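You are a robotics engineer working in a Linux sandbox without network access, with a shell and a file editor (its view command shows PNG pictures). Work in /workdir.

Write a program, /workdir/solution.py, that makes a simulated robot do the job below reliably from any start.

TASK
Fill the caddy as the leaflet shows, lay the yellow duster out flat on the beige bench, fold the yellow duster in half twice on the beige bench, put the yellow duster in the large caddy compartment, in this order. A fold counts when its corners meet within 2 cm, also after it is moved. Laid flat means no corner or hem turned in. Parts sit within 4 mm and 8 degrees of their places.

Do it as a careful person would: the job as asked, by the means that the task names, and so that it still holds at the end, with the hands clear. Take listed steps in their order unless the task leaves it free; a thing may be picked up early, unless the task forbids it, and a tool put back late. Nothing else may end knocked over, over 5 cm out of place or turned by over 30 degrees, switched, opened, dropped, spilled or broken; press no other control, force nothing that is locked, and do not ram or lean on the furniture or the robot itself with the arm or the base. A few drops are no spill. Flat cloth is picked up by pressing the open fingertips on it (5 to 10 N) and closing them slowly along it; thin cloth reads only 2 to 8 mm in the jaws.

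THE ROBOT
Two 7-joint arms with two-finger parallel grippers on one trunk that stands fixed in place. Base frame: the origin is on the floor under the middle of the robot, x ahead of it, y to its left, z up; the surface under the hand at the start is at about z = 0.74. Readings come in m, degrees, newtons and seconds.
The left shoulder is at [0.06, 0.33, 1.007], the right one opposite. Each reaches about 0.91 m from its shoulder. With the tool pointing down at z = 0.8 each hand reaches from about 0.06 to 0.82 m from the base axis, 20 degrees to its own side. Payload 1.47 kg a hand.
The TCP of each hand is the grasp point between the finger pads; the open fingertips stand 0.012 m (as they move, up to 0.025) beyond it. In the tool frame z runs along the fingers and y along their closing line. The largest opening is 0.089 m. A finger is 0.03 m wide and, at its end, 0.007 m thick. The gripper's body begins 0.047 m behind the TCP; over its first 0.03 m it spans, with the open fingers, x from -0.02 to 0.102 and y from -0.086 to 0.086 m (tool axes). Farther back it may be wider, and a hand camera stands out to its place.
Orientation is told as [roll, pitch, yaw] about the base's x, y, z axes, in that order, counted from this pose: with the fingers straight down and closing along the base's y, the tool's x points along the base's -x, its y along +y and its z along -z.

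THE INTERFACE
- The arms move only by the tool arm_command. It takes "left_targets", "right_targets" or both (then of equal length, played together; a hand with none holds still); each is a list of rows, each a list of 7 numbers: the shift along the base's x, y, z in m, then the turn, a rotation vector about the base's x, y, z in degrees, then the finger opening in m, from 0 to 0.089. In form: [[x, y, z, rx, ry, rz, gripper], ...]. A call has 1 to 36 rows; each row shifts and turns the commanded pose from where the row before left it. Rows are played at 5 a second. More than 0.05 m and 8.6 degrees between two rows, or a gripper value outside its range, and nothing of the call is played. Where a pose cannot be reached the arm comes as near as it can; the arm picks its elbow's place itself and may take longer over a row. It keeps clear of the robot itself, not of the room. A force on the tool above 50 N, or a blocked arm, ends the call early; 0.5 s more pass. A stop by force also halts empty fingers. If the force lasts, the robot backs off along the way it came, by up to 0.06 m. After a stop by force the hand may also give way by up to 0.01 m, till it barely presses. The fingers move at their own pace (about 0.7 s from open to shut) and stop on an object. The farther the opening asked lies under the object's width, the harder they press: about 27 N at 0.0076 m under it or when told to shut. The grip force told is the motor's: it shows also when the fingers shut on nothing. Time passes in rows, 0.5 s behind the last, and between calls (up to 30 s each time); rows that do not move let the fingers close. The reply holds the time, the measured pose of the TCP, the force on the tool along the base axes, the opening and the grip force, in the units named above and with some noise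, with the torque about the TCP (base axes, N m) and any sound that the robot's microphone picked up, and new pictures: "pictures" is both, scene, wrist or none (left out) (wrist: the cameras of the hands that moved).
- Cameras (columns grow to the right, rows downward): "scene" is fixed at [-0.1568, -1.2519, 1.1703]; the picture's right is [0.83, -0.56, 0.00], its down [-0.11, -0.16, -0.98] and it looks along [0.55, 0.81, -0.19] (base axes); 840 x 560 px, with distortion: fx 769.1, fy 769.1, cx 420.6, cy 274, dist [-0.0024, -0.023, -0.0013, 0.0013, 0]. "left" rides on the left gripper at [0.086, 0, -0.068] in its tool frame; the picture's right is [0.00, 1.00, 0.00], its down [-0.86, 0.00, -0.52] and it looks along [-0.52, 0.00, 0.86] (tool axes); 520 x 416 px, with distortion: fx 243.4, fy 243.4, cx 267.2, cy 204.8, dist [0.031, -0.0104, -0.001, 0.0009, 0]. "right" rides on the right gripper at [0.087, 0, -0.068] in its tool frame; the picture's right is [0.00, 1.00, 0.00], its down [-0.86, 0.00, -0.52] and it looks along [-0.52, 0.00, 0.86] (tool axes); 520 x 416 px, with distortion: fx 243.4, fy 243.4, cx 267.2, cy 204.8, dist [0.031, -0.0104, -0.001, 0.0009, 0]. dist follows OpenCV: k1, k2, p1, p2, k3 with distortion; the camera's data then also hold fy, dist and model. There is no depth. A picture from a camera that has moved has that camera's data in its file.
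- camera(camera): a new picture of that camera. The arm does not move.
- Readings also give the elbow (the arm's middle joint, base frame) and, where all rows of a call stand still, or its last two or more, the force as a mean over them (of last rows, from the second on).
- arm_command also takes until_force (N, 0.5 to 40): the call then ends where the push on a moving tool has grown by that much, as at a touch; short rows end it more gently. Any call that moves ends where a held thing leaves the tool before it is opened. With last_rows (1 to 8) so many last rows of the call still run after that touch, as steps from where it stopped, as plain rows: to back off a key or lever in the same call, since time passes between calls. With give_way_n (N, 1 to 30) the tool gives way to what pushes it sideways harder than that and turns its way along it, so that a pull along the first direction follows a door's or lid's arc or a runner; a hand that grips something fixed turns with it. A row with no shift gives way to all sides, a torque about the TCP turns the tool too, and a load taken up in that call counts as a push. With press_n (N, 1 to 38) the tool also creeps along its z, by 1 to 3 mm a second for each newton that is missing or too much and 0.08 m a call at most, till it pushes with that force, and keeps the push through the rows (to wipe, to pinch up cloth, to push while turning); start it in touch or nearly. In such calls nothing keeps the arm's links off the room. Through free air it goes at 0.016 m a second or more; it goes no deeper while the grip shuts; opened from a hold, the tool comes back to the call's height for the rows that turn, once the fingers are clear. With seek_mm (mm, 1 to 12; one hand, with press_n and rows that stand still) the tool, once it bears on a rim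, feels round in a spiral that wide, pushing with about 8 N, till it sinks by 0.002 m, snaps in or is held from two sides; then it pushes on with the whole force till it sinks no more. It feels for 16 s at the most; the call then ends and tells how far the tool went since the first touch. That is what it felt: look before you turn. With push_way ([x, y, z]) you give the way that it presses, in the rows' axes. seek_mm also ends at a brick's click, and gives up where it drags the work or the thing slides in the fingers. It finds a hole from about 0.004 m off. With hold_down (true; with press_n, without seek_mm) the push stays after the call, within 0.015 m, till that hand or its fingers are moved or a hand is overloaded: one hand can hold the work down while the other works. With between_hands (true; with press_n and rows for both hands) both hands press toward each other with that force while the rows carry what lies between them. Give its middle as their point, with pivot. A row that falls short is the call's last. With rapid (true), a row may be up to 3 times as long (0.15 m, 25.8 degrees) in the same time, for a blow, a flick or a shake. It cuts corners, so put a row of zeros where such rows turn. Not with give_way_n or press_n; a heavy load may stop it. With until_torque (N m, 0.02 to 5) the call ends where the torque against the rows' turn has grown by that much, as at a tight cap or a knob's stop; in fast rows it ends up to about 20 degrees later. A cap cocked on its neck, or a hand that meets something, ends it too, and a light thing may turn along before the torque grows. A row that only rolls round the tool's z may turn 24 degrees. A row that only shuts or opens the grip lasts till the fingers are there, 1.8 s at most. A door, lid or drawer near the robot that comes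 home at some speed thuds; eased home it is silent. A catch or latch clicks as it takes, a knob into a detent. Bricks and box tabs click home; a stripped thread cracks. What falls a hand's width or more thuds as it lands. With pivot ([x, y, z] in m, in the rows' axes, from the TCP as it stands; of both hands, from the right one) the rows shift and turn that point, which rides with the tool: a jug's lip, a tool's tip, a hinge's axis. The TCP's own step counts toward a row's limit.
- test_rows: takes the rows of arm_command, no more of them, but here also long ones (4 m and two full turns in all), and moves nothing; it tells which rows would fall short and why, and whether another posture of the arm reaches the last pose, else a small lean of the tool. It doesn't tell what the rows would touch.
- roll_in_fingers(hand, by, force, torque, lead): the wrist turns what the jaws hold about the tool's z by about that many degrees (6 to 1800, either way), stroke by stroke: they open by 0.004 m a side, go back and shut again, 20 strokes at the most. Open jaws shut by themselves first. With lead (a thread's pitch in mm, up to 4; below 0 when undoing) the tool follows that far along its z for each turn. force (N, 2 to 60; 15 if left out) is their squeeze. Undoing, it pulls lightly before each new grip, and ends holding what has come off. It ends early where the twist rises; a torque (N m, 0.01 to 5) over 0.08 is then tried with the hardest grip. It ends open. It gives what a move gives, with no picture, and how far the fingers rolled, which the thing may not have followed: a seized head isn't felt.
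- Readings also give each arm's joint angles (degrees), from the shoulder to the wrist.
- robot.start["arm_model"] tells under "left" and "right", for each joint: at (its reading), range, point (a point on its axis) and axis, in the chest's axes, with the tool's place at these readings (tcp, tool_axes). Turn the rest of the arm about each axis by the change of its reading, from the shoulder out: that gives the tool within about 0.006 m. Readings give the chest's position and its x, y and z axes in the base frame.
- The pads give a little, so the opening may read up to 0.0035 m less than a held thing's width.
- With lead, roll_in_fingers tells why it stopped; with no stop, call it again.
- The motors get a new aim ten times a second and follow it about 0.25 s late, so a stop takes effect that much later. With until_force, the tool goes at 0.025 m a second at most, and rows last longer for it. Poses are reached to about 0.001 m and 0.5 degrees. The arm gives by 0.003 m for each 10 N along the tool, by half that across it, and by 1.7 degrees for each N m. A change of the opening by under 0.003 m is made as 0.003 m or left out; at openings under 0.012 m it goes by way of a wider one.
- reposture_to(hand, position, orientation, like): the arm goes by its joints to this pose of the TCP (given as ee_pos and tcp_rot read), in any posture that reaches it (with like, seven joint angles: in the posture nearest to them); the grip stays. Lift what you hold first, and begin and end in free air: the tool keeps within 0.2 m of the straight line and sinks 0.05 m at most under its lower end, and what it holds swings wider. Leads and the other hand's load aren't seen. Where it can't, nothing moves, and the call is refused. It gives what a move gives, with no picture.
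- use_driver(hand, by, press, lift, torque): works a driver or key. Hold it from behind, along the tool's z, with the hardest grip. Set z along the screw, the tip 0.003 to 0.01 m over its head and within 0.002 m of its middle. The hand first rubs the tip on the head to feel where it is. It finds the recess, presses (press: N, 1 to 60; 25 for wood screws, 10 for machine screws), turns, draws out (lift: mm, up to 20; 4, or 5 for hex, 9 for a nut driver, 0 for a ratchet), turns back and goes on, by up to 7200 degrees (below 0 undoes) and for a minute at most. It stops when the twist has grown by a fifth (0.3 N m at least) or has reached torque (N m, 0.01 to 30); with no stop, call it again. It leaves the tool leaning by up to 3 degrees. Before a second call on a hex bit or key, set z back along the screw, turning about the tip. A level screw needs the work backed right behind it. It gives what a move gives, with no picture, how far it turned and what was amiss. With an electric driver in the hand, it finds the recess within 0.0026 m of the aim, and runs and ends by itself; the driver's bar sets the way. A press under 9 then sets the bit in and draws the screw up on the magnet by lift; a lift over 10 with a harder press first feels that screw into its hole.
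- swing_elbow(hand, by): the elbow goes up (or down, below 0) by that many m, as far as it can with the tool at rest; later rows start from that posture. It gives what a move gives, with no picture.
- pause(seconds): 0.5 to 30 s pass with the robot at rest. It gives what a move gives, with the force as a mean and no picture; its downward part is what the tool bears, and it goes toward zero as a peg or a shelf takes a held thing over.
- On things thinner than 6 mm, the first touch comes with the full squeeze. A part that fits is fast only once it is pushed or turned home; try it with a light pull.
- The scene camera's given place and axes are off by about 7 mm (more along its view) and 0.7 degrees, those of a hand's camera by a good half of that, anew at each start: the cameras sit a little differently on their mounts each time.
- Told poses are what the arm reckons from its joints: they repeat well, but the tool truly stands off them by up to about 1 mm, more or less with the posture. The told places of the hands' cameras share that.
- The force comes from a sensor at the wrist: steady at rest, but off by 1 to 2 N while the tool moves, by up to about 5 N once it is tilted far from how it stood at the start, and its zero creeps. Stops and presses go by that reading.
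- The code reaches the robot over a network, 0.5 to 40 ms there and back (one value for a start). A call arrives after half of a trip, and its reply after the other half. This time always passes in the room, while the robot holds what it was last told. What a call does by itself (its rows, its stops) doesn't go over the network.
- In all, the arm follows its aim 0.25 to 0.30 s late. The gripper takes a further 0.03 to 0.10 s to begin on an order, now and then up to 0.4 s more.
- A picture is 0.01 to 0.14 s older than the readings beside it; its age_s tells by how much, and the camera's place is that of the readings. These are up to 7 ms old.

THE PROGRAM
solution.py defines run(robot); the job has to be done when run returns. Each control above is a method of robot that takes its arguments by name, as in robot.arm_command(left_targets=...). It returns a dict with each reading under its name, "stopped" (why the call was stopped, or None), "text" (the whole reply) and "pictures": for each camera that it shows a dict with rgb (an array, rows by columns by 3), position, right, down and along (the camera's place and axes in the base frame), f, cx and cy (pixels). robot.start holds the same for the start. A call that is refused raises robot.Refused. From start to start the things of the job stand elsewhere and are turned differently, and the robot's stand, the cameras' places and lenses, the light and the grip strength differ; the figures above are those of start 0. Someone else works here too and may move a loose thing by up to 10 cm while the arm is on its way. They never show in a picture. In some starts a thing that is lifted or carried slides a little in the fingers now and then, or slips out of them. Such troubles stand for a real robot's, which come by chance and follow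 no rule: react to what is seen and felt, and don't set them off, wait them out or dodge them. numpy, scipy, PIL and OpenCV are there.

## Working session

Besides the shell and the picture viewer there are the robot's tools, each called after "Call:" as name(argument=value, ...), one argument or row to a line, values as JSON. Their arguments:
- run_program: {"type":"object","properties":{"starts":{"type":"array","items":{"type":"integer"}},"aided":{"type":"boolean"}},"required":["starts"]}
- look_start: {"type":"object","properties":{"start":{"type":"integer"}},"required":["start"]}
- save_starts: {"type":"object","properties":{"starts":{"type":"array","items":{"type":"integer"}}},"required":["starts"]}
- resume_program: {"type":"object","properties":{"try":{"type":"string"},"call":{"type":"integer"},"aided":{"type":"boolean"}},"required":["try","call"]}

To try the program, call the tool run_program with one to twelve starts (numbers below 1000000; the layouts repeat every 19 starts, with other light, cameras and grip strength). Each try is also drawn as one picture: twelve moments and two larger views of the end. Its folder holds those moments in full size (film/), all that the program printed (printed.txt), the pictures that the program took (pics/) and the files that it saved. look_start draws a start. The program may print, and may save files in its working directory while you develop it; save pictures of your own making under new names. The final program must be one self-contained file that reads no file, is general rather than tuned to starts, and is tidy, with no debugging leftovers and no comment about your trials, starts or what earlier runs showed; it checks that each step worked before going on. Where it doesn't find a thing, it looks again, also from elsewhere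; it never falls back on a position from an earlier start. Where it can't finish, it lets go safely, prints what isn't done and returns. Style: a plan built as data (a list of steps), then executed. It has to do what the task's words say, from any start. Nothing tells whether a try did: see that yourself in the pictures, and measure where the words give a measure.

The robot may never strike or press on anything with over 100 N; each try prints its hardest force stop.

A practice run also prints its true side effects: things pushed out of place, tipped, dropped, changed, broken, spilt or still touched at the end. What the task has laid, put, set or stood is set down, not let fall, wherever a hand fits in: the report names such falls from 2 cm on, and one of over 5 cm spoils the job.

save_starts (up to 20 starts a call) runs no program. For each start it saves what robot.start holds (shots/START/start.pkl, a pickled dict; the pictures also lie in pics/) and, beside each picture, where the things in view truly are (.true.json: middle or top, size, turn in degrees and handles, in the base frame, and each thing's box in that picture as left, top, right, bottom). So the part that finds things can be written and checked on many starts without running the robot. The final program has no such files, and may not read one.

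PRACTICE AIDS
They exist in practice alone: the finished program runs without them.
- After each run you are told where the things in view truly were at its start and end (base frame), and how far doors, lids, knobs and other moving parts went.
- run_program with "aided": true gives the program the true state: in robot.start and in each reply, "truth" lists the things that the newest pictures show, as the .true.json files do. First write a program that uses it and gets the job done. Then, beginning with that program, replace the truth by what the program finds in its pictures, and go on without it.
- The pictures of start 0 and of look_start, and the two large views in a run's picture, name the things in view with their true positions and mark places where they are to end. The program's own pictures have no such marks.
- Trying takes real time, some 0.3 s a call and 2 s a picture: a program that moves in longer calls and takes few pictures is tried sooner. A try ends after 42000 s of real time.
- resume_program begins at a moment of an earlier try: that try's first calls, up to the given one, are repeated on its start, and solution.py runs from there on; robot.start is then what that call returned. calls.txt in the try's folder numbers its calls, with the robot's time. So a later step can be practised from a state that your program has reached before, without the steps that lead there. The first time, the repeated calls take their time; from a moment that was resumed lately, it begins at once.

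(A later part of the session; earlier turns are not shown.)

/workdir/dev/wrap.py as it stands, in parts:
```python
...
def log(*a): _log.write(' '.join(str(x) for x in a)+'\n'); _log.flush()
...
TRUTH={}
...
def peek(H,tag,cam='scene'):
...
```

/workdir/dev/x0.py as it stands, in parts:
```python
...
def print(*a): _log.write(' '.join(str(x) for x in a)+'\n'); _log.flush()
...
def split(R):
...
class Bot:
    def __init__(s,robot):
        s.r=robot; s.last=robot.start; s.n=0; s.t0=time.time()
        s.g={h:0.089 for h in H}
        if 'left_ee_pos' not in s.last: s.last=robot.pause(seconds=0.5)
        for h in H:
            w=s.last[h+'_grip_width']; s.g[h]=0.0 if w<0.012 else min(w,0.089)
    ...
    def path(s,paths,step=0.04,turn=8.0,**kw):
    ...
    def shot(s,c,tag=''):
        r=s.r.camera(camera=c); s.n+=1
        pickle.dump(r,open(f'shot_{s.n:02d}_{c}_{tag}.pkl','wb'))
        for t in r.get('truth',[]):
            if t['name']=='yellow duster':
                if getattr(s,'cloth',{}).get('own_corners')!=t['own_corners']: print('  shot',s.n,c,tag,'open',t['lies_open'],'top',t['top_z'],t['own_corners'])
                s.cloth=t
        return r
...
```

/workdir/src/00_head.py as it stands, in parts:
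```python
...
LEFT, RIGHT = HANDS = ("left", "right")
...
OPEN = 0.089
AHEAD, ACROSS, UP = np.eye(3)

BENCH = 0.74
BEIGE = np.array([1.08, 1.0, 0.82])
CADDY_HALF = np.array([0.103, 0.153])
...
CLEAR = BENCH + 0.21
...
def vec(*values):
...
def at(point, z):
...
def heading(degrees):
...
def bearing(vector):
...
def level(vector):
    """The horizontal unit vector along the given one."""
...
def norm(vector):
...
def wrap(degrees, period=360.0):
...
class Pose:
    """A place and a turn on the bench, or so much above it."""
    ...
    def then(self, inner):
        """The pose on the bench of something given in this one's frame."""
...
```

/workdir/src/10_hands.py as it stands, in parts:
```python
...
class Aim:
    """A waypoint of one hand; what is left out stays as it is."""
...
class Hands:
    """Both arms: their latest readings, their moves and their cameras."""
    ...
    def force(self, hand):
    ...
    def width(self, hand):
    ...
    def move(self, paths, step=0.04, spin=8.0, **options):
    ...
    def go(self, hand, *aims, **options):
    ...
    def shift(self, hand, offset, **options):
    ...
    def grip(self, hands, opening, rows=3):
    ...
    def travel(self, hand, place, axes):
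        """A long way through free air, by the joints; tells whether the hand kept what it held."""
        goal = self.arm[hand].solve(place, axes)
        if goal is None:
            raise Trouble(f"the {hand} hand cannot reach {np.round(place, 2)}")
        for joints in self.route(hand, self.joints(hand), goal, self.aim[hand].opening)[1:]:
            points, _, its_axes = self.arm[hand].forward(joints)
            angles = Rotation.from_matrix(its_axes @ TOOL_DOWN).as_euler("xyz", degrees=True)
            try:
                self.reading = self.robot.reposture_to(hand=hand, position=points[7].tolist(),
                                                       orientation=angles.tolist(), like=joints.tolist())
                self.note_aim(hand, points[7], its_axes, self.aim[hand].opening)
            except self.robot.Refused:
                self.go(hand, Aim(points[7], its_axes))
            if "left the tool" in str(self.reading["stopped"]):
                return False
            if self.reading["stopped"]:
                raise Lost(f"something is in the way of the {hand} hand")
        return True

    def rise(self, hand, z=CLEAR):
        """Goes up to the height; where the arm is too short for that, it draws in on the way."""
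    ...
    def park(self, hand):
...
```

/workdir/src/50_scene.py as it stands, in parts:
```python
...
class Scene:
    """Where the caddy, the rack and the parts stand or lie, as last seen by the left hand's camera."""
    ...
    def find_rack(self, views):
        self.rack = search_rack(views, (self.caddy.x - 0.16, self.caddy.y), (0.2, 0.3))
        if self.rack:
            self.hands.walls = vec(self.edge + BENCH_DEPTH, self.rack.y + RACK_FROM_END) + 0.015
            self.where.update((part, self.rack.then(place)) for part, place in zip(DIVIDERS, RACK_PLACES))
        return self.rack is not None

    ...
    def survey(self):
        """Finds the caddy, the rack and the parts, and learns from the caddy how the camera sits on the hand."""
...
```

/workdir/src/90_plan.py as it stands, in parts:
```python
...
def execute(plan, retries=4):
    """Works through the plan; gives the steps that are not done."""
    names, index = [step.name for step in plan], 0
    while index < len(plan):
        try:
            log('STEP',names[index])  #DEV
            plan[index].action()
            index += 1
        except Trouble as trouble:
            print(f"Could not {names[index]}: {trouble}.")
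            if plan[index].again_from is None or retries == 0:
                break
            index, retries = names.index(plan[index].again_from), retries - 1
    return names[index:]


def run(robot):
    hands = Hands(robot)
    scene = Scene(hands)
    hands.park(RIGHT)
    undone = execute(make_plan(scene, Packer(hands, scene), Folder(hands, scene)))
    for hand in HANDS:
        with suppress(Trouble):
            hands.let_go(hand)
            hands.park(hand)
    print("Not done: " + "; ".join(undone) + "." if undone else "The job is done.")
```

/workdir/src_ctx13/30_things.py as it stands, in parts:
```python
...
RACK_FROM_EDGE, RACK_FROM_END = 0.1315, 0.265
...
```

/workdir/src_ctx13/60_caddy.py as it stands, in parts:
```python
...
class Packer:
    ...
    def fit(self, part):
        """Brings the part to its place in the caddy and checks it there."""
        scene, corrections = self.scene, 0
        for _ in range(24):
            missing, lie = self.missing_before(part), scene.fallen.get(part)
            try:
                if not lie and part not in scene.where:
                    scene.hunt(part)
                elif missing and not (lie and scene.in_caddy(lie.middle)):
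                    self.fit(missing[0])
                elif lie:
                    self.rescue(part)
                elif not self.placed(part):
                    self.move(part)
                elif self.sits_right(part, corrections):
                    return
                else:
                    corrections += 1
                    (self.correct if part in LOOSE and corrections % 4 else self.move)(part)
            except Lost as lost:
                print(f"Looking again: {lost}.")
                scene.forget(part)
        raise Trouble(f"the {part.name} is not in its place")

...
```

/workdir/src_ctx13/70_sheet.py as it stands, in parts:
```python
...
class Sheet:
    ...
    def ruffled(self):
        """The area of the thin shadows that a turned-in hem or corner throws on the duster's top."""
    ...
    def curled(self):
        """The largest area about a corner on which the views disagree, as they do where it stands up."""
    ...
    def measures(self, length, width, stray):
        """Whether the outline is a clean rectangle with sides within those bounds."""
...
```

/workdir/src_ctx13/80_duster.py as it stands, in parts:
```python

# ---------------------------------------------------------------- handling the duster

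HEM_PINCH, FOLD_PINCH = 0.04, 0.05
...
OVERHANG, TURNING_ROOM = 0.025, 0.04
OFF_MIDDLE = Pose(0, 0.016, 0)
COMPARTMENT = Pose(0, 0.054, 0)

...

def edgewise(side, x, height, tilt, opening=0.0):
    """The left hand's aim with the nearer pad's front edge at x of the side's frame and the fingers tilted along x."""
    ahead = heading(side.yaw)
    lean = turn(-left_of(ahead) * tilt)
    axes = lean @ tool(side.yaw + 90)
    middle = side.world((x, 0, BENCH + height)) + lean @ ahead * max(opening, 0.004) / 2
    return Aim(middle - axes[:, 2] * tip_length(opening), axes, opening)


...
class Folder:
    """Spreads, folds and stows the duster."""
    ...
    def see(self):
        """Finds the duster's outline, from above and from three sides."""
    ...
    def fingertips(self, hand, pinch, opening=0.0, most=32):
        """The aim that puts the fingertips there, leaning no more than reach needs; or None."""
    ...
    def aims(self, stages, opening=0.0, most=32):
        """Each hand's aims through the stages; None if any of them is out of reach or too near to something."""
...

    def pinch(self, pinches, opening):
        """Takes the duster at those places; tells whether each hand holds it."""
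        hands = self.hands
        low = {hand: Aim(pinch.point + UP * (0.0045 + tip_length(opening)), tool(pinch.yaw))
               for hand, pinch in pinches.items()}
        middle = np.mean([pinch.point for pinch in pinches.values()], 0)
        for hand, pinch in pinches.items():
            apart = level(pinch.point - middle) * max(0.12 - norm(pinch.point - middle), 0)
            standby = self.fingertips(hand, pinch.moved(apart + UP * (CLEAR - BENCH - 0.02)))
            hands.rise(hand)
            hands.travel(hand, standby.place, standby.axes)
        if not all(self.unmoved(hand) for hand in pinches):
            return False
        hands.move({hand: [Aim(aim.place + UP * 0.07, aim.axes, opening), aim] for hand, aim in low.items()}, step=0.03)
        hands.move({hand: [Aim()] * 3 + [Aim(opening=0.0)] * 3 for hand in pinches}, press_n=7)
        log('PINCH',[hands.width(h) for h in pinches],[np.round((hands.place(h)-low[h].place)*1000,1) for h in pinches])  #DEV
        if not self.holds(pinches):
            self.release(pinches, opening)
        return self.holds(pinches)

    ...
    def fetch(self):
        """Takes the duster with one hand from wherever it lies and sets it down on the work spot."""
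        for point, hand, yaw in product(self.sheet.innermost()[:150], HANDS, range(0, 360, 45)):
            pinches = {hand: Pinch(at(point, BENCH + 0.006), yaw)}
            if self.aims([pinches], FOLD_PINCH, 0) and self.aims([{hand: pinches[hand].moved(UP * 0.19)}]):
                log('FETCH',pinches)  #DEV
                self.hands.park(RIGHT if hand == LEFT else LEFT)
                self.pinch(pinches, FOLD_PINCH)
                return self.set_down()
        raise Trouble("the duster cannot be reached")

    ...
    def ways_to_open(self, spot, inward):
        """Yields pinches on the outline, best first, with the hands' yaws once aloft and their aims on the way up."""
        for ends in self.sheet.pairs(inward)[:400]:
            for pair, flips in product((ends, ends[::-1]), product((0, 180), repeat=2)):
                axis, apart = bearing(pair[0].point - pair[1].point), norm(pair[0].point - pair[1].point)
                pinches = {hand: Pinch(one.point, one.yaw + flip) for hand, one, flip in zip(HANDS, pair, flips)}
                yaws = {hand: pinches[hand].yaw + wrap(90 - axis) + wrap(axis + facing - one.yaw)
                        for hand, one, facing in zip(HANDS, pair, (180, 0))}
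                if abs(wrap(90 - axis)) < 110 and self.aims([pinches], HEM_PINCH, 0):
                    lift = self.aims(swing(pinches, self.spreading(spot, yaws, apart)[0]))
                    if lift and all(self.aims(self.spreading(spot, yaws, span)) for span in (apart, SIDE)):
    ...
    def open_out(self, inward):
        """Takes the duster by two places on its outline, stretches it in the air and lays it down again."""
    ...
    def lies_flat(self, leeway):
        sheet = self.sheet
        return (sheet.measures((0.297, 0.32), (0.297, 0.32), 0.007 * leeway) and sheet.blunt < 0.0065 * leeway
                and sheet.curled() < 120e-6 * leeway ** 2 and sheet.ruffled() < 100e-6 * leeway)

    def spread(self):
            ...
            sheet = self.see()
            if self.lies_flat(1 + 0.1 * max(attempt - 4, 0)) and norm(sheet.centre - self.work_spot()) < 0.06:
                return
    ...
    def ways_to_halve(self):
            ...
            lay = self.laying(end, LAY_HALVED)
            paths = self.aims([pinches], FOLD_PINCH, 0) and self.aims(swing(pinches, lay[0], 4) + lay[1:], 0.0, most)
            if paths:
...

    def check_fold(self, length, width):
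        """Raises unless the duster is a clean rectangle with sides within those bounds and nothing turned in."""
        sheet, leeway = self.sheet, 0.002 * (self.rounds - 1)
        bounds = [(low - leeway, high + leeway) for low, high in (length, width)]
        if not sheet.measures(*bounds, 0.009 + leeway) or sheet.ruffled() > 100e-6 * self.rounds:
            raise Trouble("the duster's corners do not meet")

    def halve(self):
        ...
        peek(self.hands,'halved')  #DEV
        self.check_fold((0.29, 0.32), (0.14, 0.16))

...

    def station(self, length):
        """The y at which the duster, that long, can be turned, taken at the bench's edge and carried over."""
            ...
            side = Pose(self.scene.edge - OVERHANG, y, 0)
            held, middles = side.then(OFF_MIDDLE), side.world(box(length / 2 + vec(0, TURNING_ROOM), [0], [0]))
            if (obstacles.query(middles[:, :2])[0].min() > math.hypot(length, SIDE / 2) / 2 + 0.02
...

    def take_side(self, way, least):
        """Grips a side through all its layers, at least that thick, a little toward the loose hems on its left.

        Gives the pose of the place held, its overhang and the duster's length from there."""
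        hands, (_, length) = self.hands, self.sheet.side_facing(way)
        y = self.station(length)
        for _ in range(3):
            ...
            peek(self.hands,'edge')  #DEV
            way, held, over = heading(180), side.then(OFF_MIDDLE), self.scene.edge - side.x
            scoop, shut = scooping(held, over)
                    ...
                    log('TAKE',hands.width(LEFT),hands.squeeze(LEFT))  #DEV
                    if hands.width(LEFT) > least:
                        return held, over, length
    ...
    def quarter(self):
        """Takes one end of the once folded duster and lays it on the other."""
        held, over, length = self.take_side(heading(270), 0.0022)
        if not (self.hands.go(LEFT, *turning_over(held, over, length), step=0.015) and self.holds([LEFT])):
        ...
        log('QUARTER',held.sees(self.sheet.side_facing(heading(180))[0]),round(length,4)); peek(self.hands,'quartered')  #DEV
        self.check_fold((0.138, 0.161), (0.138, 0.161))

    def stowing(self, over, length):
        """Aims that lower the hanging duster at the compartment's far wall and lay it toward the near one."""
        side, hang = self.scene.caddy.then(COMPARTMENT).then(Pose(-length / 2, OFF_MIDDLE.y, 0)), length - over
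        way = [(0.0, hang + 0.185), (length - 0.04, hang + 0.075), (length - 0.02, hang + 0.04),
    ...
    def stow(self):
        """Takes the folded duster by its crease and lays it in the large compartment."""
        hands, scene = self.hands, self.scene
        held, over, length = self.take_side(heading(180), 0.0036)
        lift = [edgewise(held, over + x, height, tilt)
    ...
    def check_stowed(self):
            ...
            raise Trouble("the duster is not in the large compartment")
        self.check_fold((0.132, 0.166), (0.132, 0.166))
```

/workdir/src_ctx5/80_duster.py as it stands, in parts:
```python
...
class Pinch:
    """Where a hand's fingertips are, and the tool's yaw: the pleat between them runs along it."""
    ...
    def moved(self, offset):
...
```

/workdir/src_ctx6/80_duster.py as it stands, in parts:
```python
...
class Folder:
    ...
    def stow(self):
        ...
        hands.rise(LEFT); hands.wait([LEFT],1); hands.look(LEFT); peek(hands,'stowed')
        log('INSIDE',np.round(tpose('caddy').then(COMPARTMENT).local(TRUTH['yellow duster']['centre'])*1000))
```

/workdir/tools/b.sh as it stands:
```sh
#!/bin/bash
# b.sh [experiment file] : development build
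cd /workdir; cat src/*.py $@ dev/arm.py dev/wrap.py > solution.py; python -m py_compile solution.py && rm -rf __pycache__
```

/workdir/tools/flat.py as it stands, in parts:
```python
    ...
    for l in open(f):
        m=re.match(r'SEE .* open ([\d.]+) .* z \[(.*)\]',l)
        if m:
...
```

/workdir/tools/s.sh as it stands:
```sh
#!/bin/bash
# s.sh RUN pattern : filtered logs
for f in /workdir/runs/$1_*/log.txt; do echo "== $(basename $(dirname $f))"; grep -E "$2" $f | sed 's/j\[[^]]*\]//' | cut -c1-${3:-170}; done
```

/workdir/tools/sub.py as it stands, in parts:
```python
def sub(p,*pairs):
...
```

```bash
cd /workdir && cat > /tmp/e2.py <<'EOF'
import sys; sys.path.insert(0,'tools')
from sub import sub
sub('50_scene.py',('vec(self.edge + BENCH_DEPTH, self.rack.y + RACK_FROM_END) + 0.015','vec(self.edge + BENCH_DEPTH, self.rack.y + RACK_FROM_END + 0.015)'))
sub('00_head.py',('BENCH = 0.74\n','BENCH, BENCH_DEPTH = 0.74, 0.6\n'))
sub('80_duster.py',
('OFF_MIDDLE = Pose(0, 0.016, 0)\n','FOLD_HOLD, STOW_HOLD = Pose(0, 0.016, 0), Pose(0, 0.03, 0)\n'),
('''def edgewise(''','''def standby(pinches):
    """The stage from which the hands go down to the pinches: high above them and well apart."""
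    middle = np.mean([pinch.point for pinch in pinches.values()], 0)
    return {hand: pinch.moved(level(pinch.point - middle) * max(0.12 - norm(pinch.point - middle), 0) + UP * 0.19)
            for hand, pinch in pinches.items()}


def edgewise('''),
('''    def pinch(self, pinches, opening):
''','''    def can_pinch(self, pinches, opening):
        return self.aims([pinches], opening, 0) and self.aims([standby(pinches)])

    def pinch(self, pinches, opening):
'''),
('''        middle = np.mean([pinch.point for pinch in pinches.values()], 0)
        for hand, pinch in pinches.items():
            apart = level(pinch.point - middle) * max(0.12 - norm(pinch.point - middle), 0)
            standby = self.fingertips(hand, pinch.moved(apart + UP * (CLEAR - BENCH - 0.02)))
            hands.rise(hand)
            hands.travel(hand, standby.place, standby.axes)
''','''        for hand, (high,) in self.aims([standby(pinches)]).items():
            hands.rise(hand)
            hands.travel(hand, high.place, high.axes)
'''),
('''        hands.move({hand: [Aim(aim.place + UP * 0.07, aim.axes, opening), aim] for hand, aim in low.items()}, step=0.03)
        hands.move({hand: [Aim()] * 3 + [Aim(opening=0.0)] * 3 for hand in pinches}, press_n=7)
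''','''        down = {hand: [Aim(aim.place + UP * 0.07, aim.axes, opening), aim] for hand, aim in low.items()}
        if hands.move(down, step=0.03):
            hands.move({hand: [Aim()] * 3 + [Aim(opening=0.0)] * 3 for hand in pinches}, press_n=7)
'''),
('if self.aims([pinches], FOLD_PINCH, 0) and self.aims([{hand: pinches[hand].moved(UP * 0.19)}]):','if self.can_pinch(pinches, FOLD_PINCH):'),
('abs(wrap(90 - axis)) < 110 and self.aims([pinches], HEM_PINCH, 0):','abs(wrap(90 - axis)) < 110 and self.can_pinch(pinches, HEM_PINCH):'),
('paths = self.aims([pinches], FOLD_PINCH, 0) and self.aims(','paths = self.can_pinch(pinches, FOLD_PINCH) and self.aims('),
('def station(self, length):','def station(self, length, hold):'),
('held, middles = side.then(OFF_MIDDLE),','held, middles = side.then(hold),'),
('''    def take_side(self, way, least):
        """Grips a side through all its layers, at least that thick, a little toward the loose hems on its left.
''','''    def take_side(self, way, hold, least):
        """Grips the side that faces that way through all its layers, at least that thick, so far off its middle.
'''),
('y = self.station(length)','y = self.station(length, hold)'),
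('side.then(OFF_MIDDLE), self.scene.edge - side.x','side.then(hold), self.scene.edge - side.x'),
('if hands.width(LEFT) > least:','if least < hands.width(LEFT) < least + 0.004:'),
('self.take_side(heading(270), 0.0022)','self.take_side(heading(270), FOLD_HOLD, 0.0022)'),
('Pose(-length / 2, OFF_MIDDLE.y, 0)','Pose(-length / 2, STOW_HOLD.y, 0)'),
('"""Takes the folded duster by its crease and lays','"""Takes the folded duster by its four loose hems and lays'),
('self.take_side(heading(180), 0.0036)','self.take_side(heading(90), STOW_HOLD, 0.0036)'),
)
EOF
python /tmp/e2.py; grep -n OFF_MIDDLE src/*.py; grep -h "^TAKE" runs/0[678]*_*/log.txt | awk '{printf "%d\n", $2*2000+0.5}' | sort -n | uniq -c | awk '{printf "%.1f:%d ", $2/2,$1}'
cat > dev/h.py <<'EOF'

def zs(): return [int(z*1000-741) for z in np.array(TRUTH['yellow duster']['own_corners'])[:,2]]
def smooth_try(H,F,k,kind):
    C=np.array(TRUTH['yellow duster']['own_corners']); c=min(F.sheet.corners,key=lambda p:norm(p-C[k])); c=at(c,BENCH); out=level(c-F.sheet.centre)
    way={'swipe':((0.06,0.06),(0.06,0.004),(-0.02,0.004),(-0.02,0.05)),'press':((0.06,0.06),(0.06,0.004),(0.012,0.004))}[kind]
    for hand,flip in product(HANDS,(0,180)):
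        yaw=bearing(out)+90+flip
        st=[{hand:Pinch(c-out*d+UP*h,yaw)} for d,h in way]
        P=F.aims([standby({hand:Pinch(c-out*0.06,yaw)})]+st,0.0,12)
        if P: break
    else: log('SMOOTH unreachable'); return
    z0=zs(); P=P[hand]
    if hand==RIGHT: H.park(LEFT)
    H.rise(hand); H.travel(hand,P[0].place,P[0].axes); H.go(hand,replace(P[1],opening=0.0 if kind=='swipe' else 0.01)); H.go(hand,*P[2:],step=0.012)
    if kind=='press':
        H.move({hand:[Aim()]*10},press_n=5); f=H.force(hand)[2]; H.shift(hand,UP*0.05,step=0.015)
    H.rise(hand); H.grip([hand],OPEN); peek(H,'sm'); z1=zs(); H.robot.pause(seconds=5); peek(H,'sm')
    log('SMOOTH',kind,k,z0[k],z1[k],zs()[k],z0,zs())
    if hand==RIGHT: H.park(RIGHT)
def run(robot):
    H=Hands(robot); S=Scene(H); F=Folder(H,S); H.park(RIGHT); S.survey()
    n=int(abs(robot.start['left_ee_pos'][0])*1e4)
    while robot.clock<620:
        F.see()
        if TRUTH['yellow duster']['lies_open']>0.96 and F.sheet.measures((0.28,0.32),(0.28,0.32),0.025):
            ks=[k for k in range(4) if zs()[k]>=7]
            for k in ks: n+=1; smooth_try(H,F,k,('swipe','press')[n%2])
            if ks: F.see()
        F.open_out(0.016)
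EOF
tools/b.sh dev/h.py
```

```text
2.5:8 3.0:9 4.0:1 4.5:16 5.0:9 6.5:4 7.5:2 8.0:3 9.0:1 12.5:1 13.5:1 14.5:1 
```

Call:
run_program(
  starts=[300,301,304,307,303,302],
  aided=true,
)

```text
start 300: the program ran to its end; ended at 658 s after 336 calls; force stops 0; side effects: none; picture: runs/083_start300/film.png
truly, at the start (base frame, m): caddy middle [0.62, 0.41, 0.765], turned -90.0 degrees; long divider middle [0.444, 0.41, 0.765], turned -90.0 degrees; short divider middle [0.479, 0.476, 0.765], turned -90.0 degrees; short divider middle [0.479, 0.344, 0.765], turned -90.0 degrees; glass spray bottle middle [0.393, 0.277, 0.816], turned 11.0 degrees; cream cleaner bottle middle [0.452, 0.6, 0.811], turned 1.0 degrees; pink sponge middle [0.375, 0.454, 0.77], turned 114.0 degrees; yellow duster middle [0.498, -0.036, 0.755], its own corners [[0.552, 0.03, 0.745], [0.612, -0.047, 0.741], [0.406, -0.166, 0.741], [0.433, 0.079, 0.741]], 38% lying open; beige bench top [0.63, -0.28, 0.74], turned -90.0 degrees; large caddy compartment top [0.62, 0.464, 0.743], turned -90.0 degrees
truly, at the end (base frame, m): caddy middle [0.62, 0.41, 0.765], turned -90.0 degrees; short divider middle [0.479, 0.344, 0.765], turned -90.0 degrees; glass spray bottle middle [0.393, 0.277, 0.816], turned 11.0 degrees; cream cleaner bottle middle [0.452, 0.6, 0.811], turned 1.0 degrees; pink sponge middle [0.375, 0.454, 0.77], turned 114.0 degrees; yellow duster middle [0.54, -0.028, 0.741], its own corners [[0.681, 0.132, 0.741], [0.7, -0.161, 0.745], [0.4, -0.191, 0.745], [0.376, 0.112, 0.741]], 100% lying open; leaflet middle [0.841, 0.431, 0.873], turned -90.0 degrees

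start 301: the program ran to its end; ended at 622 s after 325 calls; force stops 0; side effects: none; picture: runs/083_start301/film.png
truly, at the start (base frame, m): caddy middle [0.52, 0.51, 0.765], turned -90.0 degrees; long divider middle [0.344, 0.51, 0.765], turned -90.0 degrees; short divider middle [0.379, 0.576, 0.765], turned -90.0 degrees; short divider middle [0.379, 0.444, 0.765], turned -90.0 degrees; glass spray bottle middle [0.271, 0.252, 0.816], turned 86.0 degrees; cream cleaner bottle middle [0.278, 0.668, 0.811], turned -139.0 degrees; pink sponge middle [0.374, 0.703, 0.77], turned 97.0 degrees; yellow duster middle [0.469, 0.072, 0.756], its own corners [[0.544, 0.152, 0.741], [0.591, 0.053, 0.741], [0.354, 0.055, 0.743], [0.44, 0.182, 0.741]], 38% lying open; beige bench top [0.53, -0.18, 0.74], turned -90.0 degrees; large caddy compartment top [0.52, 0.564, 0.743], turned -90.0 degrees; leaflet middle [0.734, 0.51, 0.873], turned -90.0 degrees
truly, at the end (base frame, m): caddy middle [0.52, 0.51, 0.765], turned -90.0 degrees; long divider middle [0.344, 0.51, 0.765], turned -90.0 degrees; short divider middle [0.379, 0.576, 0.765], turned -90.0 degrees; short divider middle [0.379, 0.444, 0.765], turned -90.0 degrees; glass spray bottle middle [0.271, 0.252, 0.816], turned 86.0 degrees; cream cleaner bottle middle [0.278, 0.668, 0.811], turned -139.0 degrees; pink sponge middle [0.374, 0.703, 0.77], turned 97.0 degrees; yellow duster middle [0.508, 0.002, 0.741], its own corners [[0.357, 0.152, 0.741], [0.356, -0.153, 0.741], [0.663, -0.146, 0.741], [0.661, 0.154, 0.741]], 100% lying open; beige bench top [0.53, -0.18, 0.74], turned -90.0 degrees; large caddy compartment top [0.52, 0.564, 0.743], turned -90.0 degrees; leaflet middle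 [0.734, 0.51, 0.873], turned -90.0 degrees

start 304: the program ran to its end; ended at 676 s after 334 calls; force stops 0; side effects: none; picture: runs/083_start304/film.png
truly, at the start (base frame, m): caddy middle [0.663, 0.256, 0.765], turned -90.0 degrees; long divider middle [0.494, 0.26, 0.765], turned -90.0 degrees; short divider middle [0.529, 0.326, 0.765], turned -90.0 degrees; short divider middle [0.529, 0.194, 0.765], turned -90.0 degrees; glass spray bottle middle [0.418, 0.305, 0.816], turned 104.0 degrees; cream cleaner bottle middle [0.545, 0.462, 0.811], turned -123.0 degrees; pink sponge middle [0.414, 0.115, 0.77], turned 27.0 degrees; yellow duster middle [0.604, -0.171, 0.756], its own corners [[0.657, -0.09, 0.742], [0.719, -0.166, 0.741], [0.494, -0.203, 0.741], [0.604, -0.07, 0.745]], 33% lying open; beige bench top [0.68, -0.43, 0.74], turned -90.0 degrees; large caddy compartment top [0.663, 0.31, 0.743], turned -90.0 degrees
truly, at the end (base frame, m): caddy middle [0.663, 0.256, 0.765], turned -90.0 degrees; long divider middle [0.494, 0.26, 0.765], turned -90.0 degrees; short divider middle [0.529, 0.326, 0.765], turned -90.0 degrees; short divider middle [0.529, 0.194, 0.765], turned -90.0 degrees; glass spray bottle middle [0.418, 0.305, 0.816], turned 104.0 degrees; cream cleaner bottle middle [0.545, 0.462, 0.811], turned -123.0 degrees; pink sponge middle [0.414, 0.115, 0.77], turned 27.0 degrees; yellow duster middle [0.598, -0.167, 0.743], its own corners [[0.424, -0.043, 0.741], [0.482, -0.343, 0.741], [0.733, -0.291, 0.753], [0.721, 0.002, 0.754]], 95% lying open; beige bench top [0.68, -0.43, 0.74], turned -90.0 degrees; large caddy compartment top [0.663, 0.31, 0.743], turned -90.0 degrees; leaflet middle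 [0.885, 0.236, 0.873], turned -89.0 degrees

start 307: the program ran to its end; ended at 650 s after 335 calls; force stops 0; side effects: none; picture: runs/083_start307/film.png
truly, at the start (base frame, m): caddy middle [0.561, 0.49, 0.765], turned -89.0 degrees; long divider middle [0.394, 0.46, 0.765], turned -90.0 degrees; short divider middle [0.429, 0.526, 0.765], turned -90.0 degrees; short divider middle [0.429, 0.394, 0.765], turned -90.0 degrees; glass spray bottle middle [0.333, 0.311, 0.816], turned -95.0 degrees; cream cleaner bottle middle [0.339, 0.668, 0.811], turned 144.0 degrees; pink sponge middle [0.331, 0.466, 0.77], turned -115.0 degrees; yellow duster middle [0.487, 0.067, 0.755], its own corners [[0.545, 0.135, 0.741], [0.602, 0.048, 0.741], [0.378, 0.067, 0.741], [0.434, 0.191, 0.741]], 37% lying open; beige bench top [0.58, -0.23, 0.74], turned -90.0 degrees; large caddy compartment top [0.56, 0.544, 0.743], turned -89.0 degrees
truly, at the end (base frame, m): caddy middle [0.561, 0.49, 0.765], turned -89.0 degrees; long divider middle [0.394, 0.46, 0.765], turned -90.0 degrees; short divider middle [0.429, 0.526, 0.765], turned -90.0 degrees; short divider middle [0.429, 0.394, 0.765], turned -90.0 degrees; glass spray bottle middle [0.333, 0.311, 0.816], turned -95.0 degrees; pink sponge middle [0.331, 0.466, 0.77], turned -115.0 degrees; yellow duster middle [0.509, -0.002, 0.741], its own corners [[0.662, 0.148, 0.741], [0.355, 0.145, 0.741], [0.357, -0.154, 0.741], [0.658, -0.15, 0.755]], 99% lying open; beige bench top [0.58, -0.23, 0.74], turned -90.0 degrees; large caddy compartment top [0.56, 0.544, 0.743], turned -89.0 degrees; leaflet middle [0.789, 0.489, 0.873], turned -88.0 degrees

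start 303: the program ran to its end; ended at 694 s after 341 calls; force stops 0; side effects: none; picture: runs/083_start303/film.png
truly, at the start (base frame, m): caddy middle [0.66, 0.4, 0.765], turned -88.0 degrees; long divider middle [0.494, 0.36, 0.765], turned -90.0 degrees; short divider middle [0.529, 0.426, 0.765], turned -90.0 degrees; short divider middle [0.529, 0.294, 0.765], turned -90.0 degrees; glass spray bottle middle [0.42, 0.34, 0.816], turned -147.0 degrees; cream cleaner bottle middle [0.502, 0.582, 0.811], turned 12.0 degrees; pink sponge middle [0.426, 0.461, 0.77], turned 109.0 degrees; yellow duster middle [0.647, -0.095, 0.753], its own corners [[0.719, -0.029, 0.741], [0.767, -0.117, 0.741], [0.55, -0.074, 0.741], [0.622, 0.025, 0.743]], 37% lying open; beige bench top [0.68, -0.33, 0.74], turned -90.0 degrees; large caddy compartment top [0.658, 0.453, 0.743], turned -88.0 degrees
truly, at the end (base frame, m): caddy middle [0.66, 0.4, 0.765], turned -88.0 degrees; long divider middle [0.494, 0.36, 0.765], turned -90.0 degrees; short divider middle [0.529, 0.426, 0.765], turned -90.0 degrees; short divider middle [0.529, 0.294, 0.765], turned -90.0 degrees; glass spray bottle middle [0.42, 0.34, 0.816], turned -147.0 degrees; cream cleaner bottle middle [0.502, 0.582, 0.811], turned 12.0 degrees; pink sponge middle [0.426, 0.461, 0.77], turned 109.0 degrees; yellow duster middle [0.579, -0.056, 0.741], its own corners [[0.426, 0.097, 0.741], [0.425, -0.209, 0.741], [0.733, -0.208, 0.741], [0.732, 0.092, 0.744]], 100% lying open; beige bench top [0.68, -0.33, 0.74], turned -90.0 degrees; large caddy compartment top [0.658, 0.453, 0.743], turned -88.0 degrees; leaflet middle [0.889, 0.28, 0.873], turned -91.0 degrees

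start 302: the program ran to its end; ended at 632 s after 308 calls; force stops 0; side effects: none; picture: runs/083_start302/film.png
truly, at the start (base frame, m): caddy middle [0.513, 0.381, 0.765], turned -91.0 degrees; long divider middle [0.344, 0.36, 0.765], turned -90.0 degrees; short divider middle [0.379, 0.426, 0.765], turned -90.0 degrees; short divider middle [0.379, 0.294, 0.765], turned -90.0 degrees; glass spray bottle middle [0.29, 0.2, 0.816], turned 93.0 degrees; cream cleaner bottle middle [0.281, 0.456, 0.811], turned 11.0 degrees; pink sponge middle [0.293, 0.306, 0.77], turned -90.0 degrees; yellow duster middle [0.421, -0.046, 0.754], its own corners [[0.487, 0.004, 0.741], [0.531, -0.066, 0.748], [0.316, -0.07, 0.741], [0.348, 0.083, 0.741]], 41% lying open; beige bench top [0.53, -0.33, 0.74], turned -90.0 degrees; large caddy compartment top [0.514, 0.435, 0.743], turned -91.0 degrees; leaflet middle [0.736, 0.365, 0.873], turned -90.0 degrees
truly, at the end (base frame, m): caddy middle [0.513, 0.381, 0.765], turned -91.0 degrees; long divider middle [0.344, 0.36, 0.765], turned -90.0 degrees; short divider middle [0.379, 0.426, 0.765], turned -90.0 degrees; short divider middle [0.379, 0.294, 0.765], turned -90.0 degrees; glass spray bottle middle [0.29, 0.2, 0.816], turned 93.0 degrees; cream cleaner bottle middle [0.281, 0.456, 0.811], turned 11.0 degrees; pink sponge middle [0.293, 0.306, 0.77], turned -90.0 degrees; yellow duster middle [0.509, -0.16, 0.741], its own corners [[0.663, -0.011, 0.741], [0.356, -0.01, 0.741], [0.355, -0.312, 0.741], [0.658, -0.309, 0.755]], 99% lying open; beige bench top [0.53, -0.33, 0.74], turned -90.0 degrees; large caddy compartment top [0.514, 0.435, 0.743], turned -91.0 degrees; leaflet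 middle [0.736, 0.365, 0.873], turned -90.0 degrees
```

```bash
cd /workdir && tools/s.sh 083 '^(SMOOTH|Trace|PRINT)' 100; python tools/flat.py 083
```

```text
== 083_start300
SMOOTH press 1 8 8 8 [0, 8, 0, 5] [0, 8, 0, 6]
SMOOTH swipe 1 13 0 0 [0, 13, 4, 0] [0, 0, 4, 0]
SMOOTH press 1 11 11 11 [0, 11, 0, 10] [0, 11, 0, 10]
SMOOTH swipe 3 10 8 8 [0, 11, 0, 10] [0, 11, 0, 8]
== 083_start301
SMOOTH swipe 2 8 5 5 [0, 2, 8, 0] [0, 2, 5, 0]
SMOOTH press 0 7 5 5 [7, 0, 0, 0] [5, 0, 0, 0]
SMOOTH swipe 1 15 13 13 [0, 15, 0, 0] [0, 13, 0, 0]
SMOOTH press 3 9 6 6 [4, 0, 0, 9] [4, 0, 0, 6]
SMOOTH swipe 1 12 7 7 [0, 12, 3, 0] [0, 7, 3, 0]
== 083_start302
SMOOTH press 3 20 12 12 [0, 0, 0, 20] [0, 0, 0, 12]
SMOOTH swipe 3 11 8 8 [0, 0, 0, 11] [0, 0, 0, 8]
SMOOTH press 1 10 7 7 [0, 10, 0, 0] [0, 7, 0, 0]
== 083_start303
SMOOTH swipe 1 8 5 5 [0, 8, 4, 0] [0, 5, 4, 0]
== 083_start304
SMOOTH press 1 7 4 4 [0, 7, 1, 0] [0, 4, 1, 0]
SMOOTH swipe 1 9 18 18 [0, 9, 0, 0] [0, 18, 0, 0]
SMOOTH press 1 8 11 11 [0, 8, 2, 0] [0, 11, 2, 0]
== 083_start307
SMOOTH press 3 11 6 6 [3, 0, 4, 11] [3, 0, 4, 6]
SMOOTH swipe 3 8 5 5 [0, 0, 5, 8] [0, 0, 5, 5]
SMOOTH press 3 11 6 6 [0, 0, 4, 11] [0, 0, 4, 6]
start300 ...... 0/8/0/5 0/8/0/6 0/13/4/0 0/0/4/0 0/11/0/10 0/11/0/8
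start301 .. 0/2/8/0 0/2/5/0 7/0/0/0 5/0/0/0 0/15/0/0 0/13/0/0 4/0/0/9 4/0/0/6 0/12/3/0 0/7/3/0
start302 .. 0/0/0/0 0/4/0/0 0/0/0/20 0/0/0/12 2/1/0/0 0/0/0/11 0/0/0/8 0/10/0/0 0/7/0/0
start303 . 0/2/0/4 5/0/0/0 0/0/0/5 0/4/0/0 0/0/0/2 0/5/3/0 0/0/0/2 0/6/5/0 0/0/0/3 0/8/4/0 0/5/4/0
start304 . 0/0/0/0 0/7/1/0 0/4/1/0 0/0/13/16 0/9/0/0 0/18/0/0 0/0/0/0 0/3/0/0 0/0/9/3 0/8/2/0 0/11/2/0
start307 .. 0/6/1/0 3/0/4/11 3/0/4/6 2/9/8/0 0/0/5/8 0/0/5/5 5/3/1/0 0/0/4/11 0/0/4/6 7/7/13/0
```

```bash
cd /workdir && cat > tools/firstflat.py <<'EOF'
import glob,re,sys,numpy as np
n=int(sys.argv[1])
for f in sorted(sum((glob.glob(f'/workdir/runs/{a}_*/log.txt') for a in sys.argv[2:]),[])):
    k=0; last=None
    for l in open(f):
        m=re.match(r'SEE (\S+) (\S+) \[(.*?)\] curl (\d+) blunt (\S+) ruf (\d+) open ([\d.]+) top (\S+) gaps \[(.*?)\].* z \[(.*)\]',l)
        if m and float(m[7])>0.9:
            k+=1
            if k>n: break
            s=np.array(m[3].split(),float); g=np.array(m[9].split(','),int)
            print(f.split('/')[-2][-3:],'str',round(float(m[2])*1000,1),'sides',int(s.min()),int(s.max()),'curl',m[4],'bl',m[5],'ruf',m[6],'| open',m[7],'top',round(float(m[8])*1000-741),'g',g[:4].min(),g[4]-g[5],'z',m[10].replace(', ','/'))
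        if l.startswith('HALVE'): print('    H'); break
EOF
python tools/firstflat.py 4 082; python tools/firstflat.py 1 083
```

```text
300 str 4.8 sides 271 306 curl 284 bl 6.3 ruf 1875 | open 0.96 top 21 g 273 17 z 1/2/0/8
300 str 3.0 sides 302 306 curl 178 bl 3.8 ruf 0 | open 1.0 top 9 g 303 -1 z 9/5/0/0
300 str 5.0 sides 296 308 curl 58 bl 5.5 ruf 0 | open 1.0 top 13 g 295 -2 z 0/0/0/3
300 str 4.2 sides 301 306 curl 242 bl 5.2 ruf 0 | open 1.0 top 10 g 302 -1 z 0/10/0/0
301 str 2.9 sides 301 305 curl 53 bl 3.5 ruf 0 | open 0.99 top 6 g 301 2 z 0/0/6/0
    H
302 str 5.4 sides 304 307 curl 0 bl 6.7 ruf 0 | open 1.0 top 6 g 301 2 z 0/2/0/0
302 str 7.4 sides 300 308 curl 86 bl 7.7 ruf 0 | open 0.97 top 13 g 294 9 z 0/2/0/7
302 str 5.3 sides 296 307 curl 80 bl 6.7 ruf 0 | open 1.0 top 10 g 290 8 z 0/7/1/8
302 str 4.0 sides 303 307 curl 116 bl 5.0 ruf 0 | open 1.0 top 8 g 300 4 z 0/0/5/5
    H
303 str 25.1 sides 270 317 curl 152 bl 31.5 ruf 1193 | open 0.96 top 21 g 217 108 z 0/5/3/1
303 str 4.2 sides 301 306 curl 44 bl 5.0 ruf 0 | open 1.0 top 7 g 300 0 z 0/7/0/1
    H
304 str 5.2 sides 295 308 curl 81 bl 7.0 ruf 0 | open 0.99 top 13 g 290 -4 z 0/0/8/6
304 str 24.3 sides 281 315 curl 312 bl 22.1 ruf 1505 | open 0.96 top 22 g 275 3 z 0/0/15/0
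304 str 4.6 sides 299 308 curl 124 bl 5.0 ruf 0 | open 1.0 top 9 g 298 7 z 0/6/0/1
304 str 3.2 sides 304 309 curl 0 bl 3.4 ruf 0 | open 1.0 top 4 g 304 1 z 0/0/1/0
    H
305 str 8.0 sides 256 305 curl 42 bl 8.2 ruf 2234 | open 0.91 top 18 g 258 22 z 0/4/0/4
305 str 4.2 sides 302 306 curl 0 bl 4.9 ruf 0 | open 0.99 top 5 g 300 5 z 0/0/0/0
    H
306 str 8.0 sides 296 309 curl 127 bl 9.3 ruf 133 | open 1.0 top 16 g 294 13 z 0/0/0/16
306 str 4.3 sides 302 305 curl 0 bl 4.6 ruf 0 | open 1.0 top 7 g 299 10 z 0/0/0/3
    H
307 str 5.8 sides 301 306 curl 127 bl 7.0 ruf 0 | open 0.99 top 9 g 299 1 z 0/4/0/0
307 str 9.9 sides 294 308 curl 735 bl 10.0 ruf 4 | open 1.0 top 23 g 272 25 z 7/0/1/23
307 str 6.1 sides 300 306 curl 181 bl 8.4 ruf 0 | open 1.0 top 10 g 294 -3 z 0/8/2/0
307 str 3.3 sides 303 307 curl 319 bl 3.5 ruf 0 | open 0.99 top 12 g 300 -1 z 0/0/6/12
308 str 4.4 sides 301 305 curl 107 bl 5.4 ruf 0 | open 0.99 top 9 g 300 -3 z 0/0/0/0
    H
310 str 4.0 sides 303 307 curl 0 bl 5.0 ruf 0 | open 1.0 top 11 g 298 9 z 0/1/0/5
    H
300 str 10.2 sides 285 309 curl 89 bl 9.5 ruf 260 | open 0.97 top 16 g 281 1 z 0/8/0/5
301 str 4.4 sides 301 304 curl 76 bl 5.4 ruf 0 | open 0.99 top 8 g 298 -3 z 0/2/8/0
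302 str 7.1 sides 287 304 curl 218 bl 6.8 ruf 0 | open 0.95 top 18 g 267 -5 z 0/0/0/0
303 str 3.5 sides 294 304 curl 53 bl 3.7 ruf 0 | open 0.98 top 7 g 296 13 z 0/2/0/4
304 str 4.7 sides 296 306 curl 0 bl 4.8 ruf 0 | open 0.99 top 11 g 296 12 z 0/0/0/0
307 str 5.7 sides 298 306 curl 153 bl 7.4 ruf 0 | open 0.98 top 9 g 293 2 z 0/6/1/0
```

```bash
cd /workdir && cat > tools/folds.py <<'EOF'
import glob,re,sys,numpy as np
kind=sys.argv[1]
for f in sorted(sum((glob.glob(f'/workdir/runs/{a}_*/log.txt') for a in sys.argv[2:]),[])):
    for l in open(f):
        m=re.match(r'SEE (\S+) (\S+) \[(.*?)\] curl (\d+) blunt (\S+) ruf (\d+) open ([\d.]+) top (\S+) gaps \[(.*?)\].* z \[(.*)\]',l)
        if m: last=m
        if l.startswith('PEEK '+kind):
            m=last; s=np.array(m[3].split(),float); g=np.sort(np.array(m[9].split(','),int))
            print(f.split('/')[-2][-3:],'str',round(float(m[2])*1000,1),np.sort(s).astype(int),'curl',m[4],'ruf',m[6],'| top',round(float(m[8])*1000-741),'g',g[:2] if kind=='halved' else g[-1],'z',m[10].replace(', ','/'))
EOF
python tools/folds.py halved 082; echo; python tools/folds.py quartered 082
```

```text
300 str 3.9 [152 152 302 308] curl 1 ruf 0 | top 8 g [4 6] z 0/0/3/1
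300 str 3.2 [151 152 304 308] curl 22 ruf 0 | top 9 g [2 3] z 0/0/0/2
301 str 2.6 [151 152 304 307] curl 5 ruf 0 | top 7 g [4 7] z 0/0/7/2
301 str 11.1 [147 148 301 314] curl 485 ruf 168 | top 23 g [10 58] z 0/3/0/0
301 str 7.0 [150 151 295 306] curl 349 ruf 1037 | top 31 g [36 57] z 0/0/0/0
302 str 3.8 [151 153 304 309] curl 26 ruf 0 | top 6 g [7 7] z 0/2/6/0
302 str 3.3 [152 152 306 308] curl 0 ruf 0 | top 9 g [4 6] z 1/2/0/0
303 str 3.4 [151 153 305 307] curl 0 ruf 0 | top 5 g [4 5] z 1/0/0/2
303 str 12.8 [147 154 305 309] curl 207 ruf 18 | top 17 g [2 4] z 0/2/7/5
304 str 2.2 [152 153 306 309] curl 0 ruf 0 | top 4 g [2 5] z 2/2/0/0
304 str 2.7 [152 153 306 308] curl 354 ruf 0 | top 13 g [ 9 14] z 13/1/0/0
305 str 3.1 [152 153 306 306] curl 0 ruf 0 | top 5 g [4 7] z 0/0/1/2
305 str 12.2 [145 155 309 309] curl 160 ruf 107 | top 17 g [5 7] z 5/2/0/2
305 str 5.1 [151 151 306 306] curl 166 ruf 0 | top 10 g [5 7] z 0/0/2/4
305 str 3.3 [151 153 300 307] curl 0 ruf 0 | top 11 g [4 5] z 2/3/0/0
306 str 2.9 [150 153 308 309] curl 0 ruf 0 | top 7 g [5 5] z 0/2/1/0
306 str 4.0 [151 153 307 308] curl 4 ruf 0 | top 6 g [2 5] z 0/1/1/0
307 str 2.9 [152 153 304 309] curl 154 ruf 0 | top 9 g [2 5] z 1/0/0/1
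308 str 4.6 [151 152 303 308] curl 104 ruf 0 | top 9 g [4 5] z 0/0/1/2
308 str 3.1 [149 149 300 308] curl 234 ruf 0 | top 14 g [6 7] z 0/0/5/1
310 str 2.8 [152 153 303 309] curl 0 ruf 0 | top 5 g [4 5] z 0/4/1/0

300 str 2.8 [149 151 153 154] curl 350 ruf 0 | top 18 g 17 z 0/17/6/2
300 str 2.8 [149 150 152 154] curl 285 ruf 0 | top 16 g 7 z 0/6/4/2
301 str 2.8 [150 151 152 153] curl 402 ruf 0 | top 20 g 13 z 0/8/3/1
302 str 3.2 [150 152 153 155] curl 369 ruf 0 | top 15 g 5 z 5/3/2/0
302 str 2.8 [151 153 153 154] curl 312 ruf 0 | top 19 g 18 z 7/2/0/13
303 str 3.5 [150 151 153 153] curl 259 ruf 0 | top 17 g 5 z 1/0/4/2
304 str 3.1 [150 152 152 154] curl 300 ruf 0 | top 15 g 6 z 2/4/6/0
304 str 3.1 [151 151 153 154] curl 271 ruf 1832 | top 27 g 100 z 1/1/0/18
305 str 3.5 [150 152 152 154] curl 282 ruf 0 | top 18 g 12 z 0/7/3/2
305 str 3.4 [151 152 152 153] curl 342 ruf 0 | top 18 g 19 z 0/12/4/1
305 str 3.3 [151 151 151 154] curl 219 ruf 0 | top 17 g 12 z 1/3/7/0
306 str 2.8 [151 151 152 155] curl 137 ruf 0 | top 17 g 11 z 6/3/1/0
306 str 2.7 [150 153 153 154] curl 341 ruf 0 | top 15 g 7 z 5/3/1/0
307 str 3.5 [150 151 152 155] curl 394 ruf 0 | top 17 g 15 z 1/0/13/11
308 str 3.5 [151 151 151 153] curl 430 ruf 0 | top 16 g 9 z 9/0/2/7
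308 str 4.3 [149 151 153 153] curl 156 ruf 0 | top 19 g 16 z 0/9/2/1
310 str 3.2 [150 154 154 154] curl 197 ruf 0 | top 16 g 6 z 4/3/2/0
```

```bash
cd /workdir && cat > /tmp/e3.py <<'EOF'
import sys; sys.path.insert(0,'tools')
from sub import sub
sub('80_duster.py',
('''        return (sheet.measures((0.297, 0.32), (0.297, 0.32), 0.007 * leeway) and sheet.blunt < 0.0065 * leeway
                and sheet.curled() < 120e-6 * leeway ** 2 and sheet.ruffled() < 100e-6 * leeway)
''','''        return (sheet.measures((0.293, 0.32), (0.293, 0.32), 0.0075 * leeway) and sheet.blunt < 0.008 * leeway
                and sheet.curled() < 260e-6 * leeway ** 2 and sheet.ruffled() < 100e-6 * leeway)
'''),
('1 + 0.1 * max(attempt - 4, 0)','1 + 0.05 * max(attempt - 4, 0)'),
('''    def check_fold(self, length, width):
        """Raises unless the duster is a clean rectangle with sides within those bounds and nothing turned in."""
        sheet, leeway = self.sheet, 0.002 * (self.rounds - 1)
        bounds = [(low - leeway, high + leeway) for low, high in (length, width)]
        if not sheet.measures(*bounds, 0.009 + leeway) or sheet.ruffled() > 100e-6 * self.rounds:
''','''    def check_fold(self, length, width, stray, ruffled):
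        """Raises unless the duster is a clean rectangle with sides within those bounds and nothing turned in."""
        if not self.sheet.measures(length, width, stray) or self.sheet.ruffled() > ruffled:
'''),
('self.check_fold((0.29, 0.32), (0.14, 0.16))','self.check_fold((0.29, 0.32), (0.14, 0.162), 0.014, 130e-6)'),
('self.check_fold((0.138, 0.161), (0.138, 0.161))','self.check_fold((0.138, 0.163), (0.138, 0.163), 0.011, 130e-6)'),
('self.check_fold((0.132, 0.166), (0.132, 0.166))','self.check_fold((0.132, 0.168), (0.132, 0.168), 0.011, 500e-6)'),
)
EOF
python /tmp/e3.py; tools/b.sh
cat > tools/sum.py <<'EOF'
"""sum.py RUN.. : one line per start of a full aided job"""
import glob,re,sys,numpy as np
for f in sorted(sum((glob.glob(f'/workdir/runs/{a}_*/log.txt') for a in sys.argv[1:]),[])):
    out=[]; sits={}; t=0; step=''
    for l in open(f):
        m=re.match(r'  #\d+ (\d+)s',l)
        if m: t=int(m[1])
        if l.startswith('STEP'):
            step=l[5:].strip()
            if step.startswith('lay'): out.append(f'@{t}')
        if 'left the tool' in l: out.append('SLIP')
        m=re.match(r'SITS (.*?) \(.* true \((.*?),(.*?),([^,]*?)[,)]',l)
        if m: sits[m[1]]=(np.hypot(float(m[2]),float(m[3])),abs((float(m[4])+90)%180-90 if 'divider' in m[1] else float(m[4])))
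        m=re.match(r'SEE .* open ([\d.]+) .* z \[(.*)\]',l)
        if m and step.startswith('lay'): out.append('/'.join(m[2].split(', ')) if float(m[1])>0.9 else '.')
        m=re.match(r'PEEK (halved|quartered|stowed) .* gaps \[(.*?)\]',l)
        if m: g=sorted(map(int,m[2].split(','))); out.append(m[1][0].upper()+str(g[1] if m[1]=='halved' else g[-1]))
        m=re.match(r'STOWED \S+ (\S+) \[(.*?)\] ruf (\d+)',l)
        if m: out.append(f"(s{float(m[1])*1000:.0f} {max(map(float,m[2].split())):.0f} r{m[3]})")
        if l.startswith('TAKE'): out.append('w%.1f'%(float(l.split()[1])*1000))
        if l.startswith('FETCH'): out.append('F')
        if l.startswith('PRINT'): out.append('{'+l[6:].strip().replace('The job is done.','done').replace('Looking again: ','').replace('the duster','D').replace('Could not ','!')[:70]+'}')
    print(f.split('/')[-2][9:],'fit %.1fmm %.1f°'%tuple(np.max(list(sits.values()),0)) if sits else '',' '.join(out).replace('. .','..').replace('. .','..')[:420],t)
EOF
```

```text
(no output)
```

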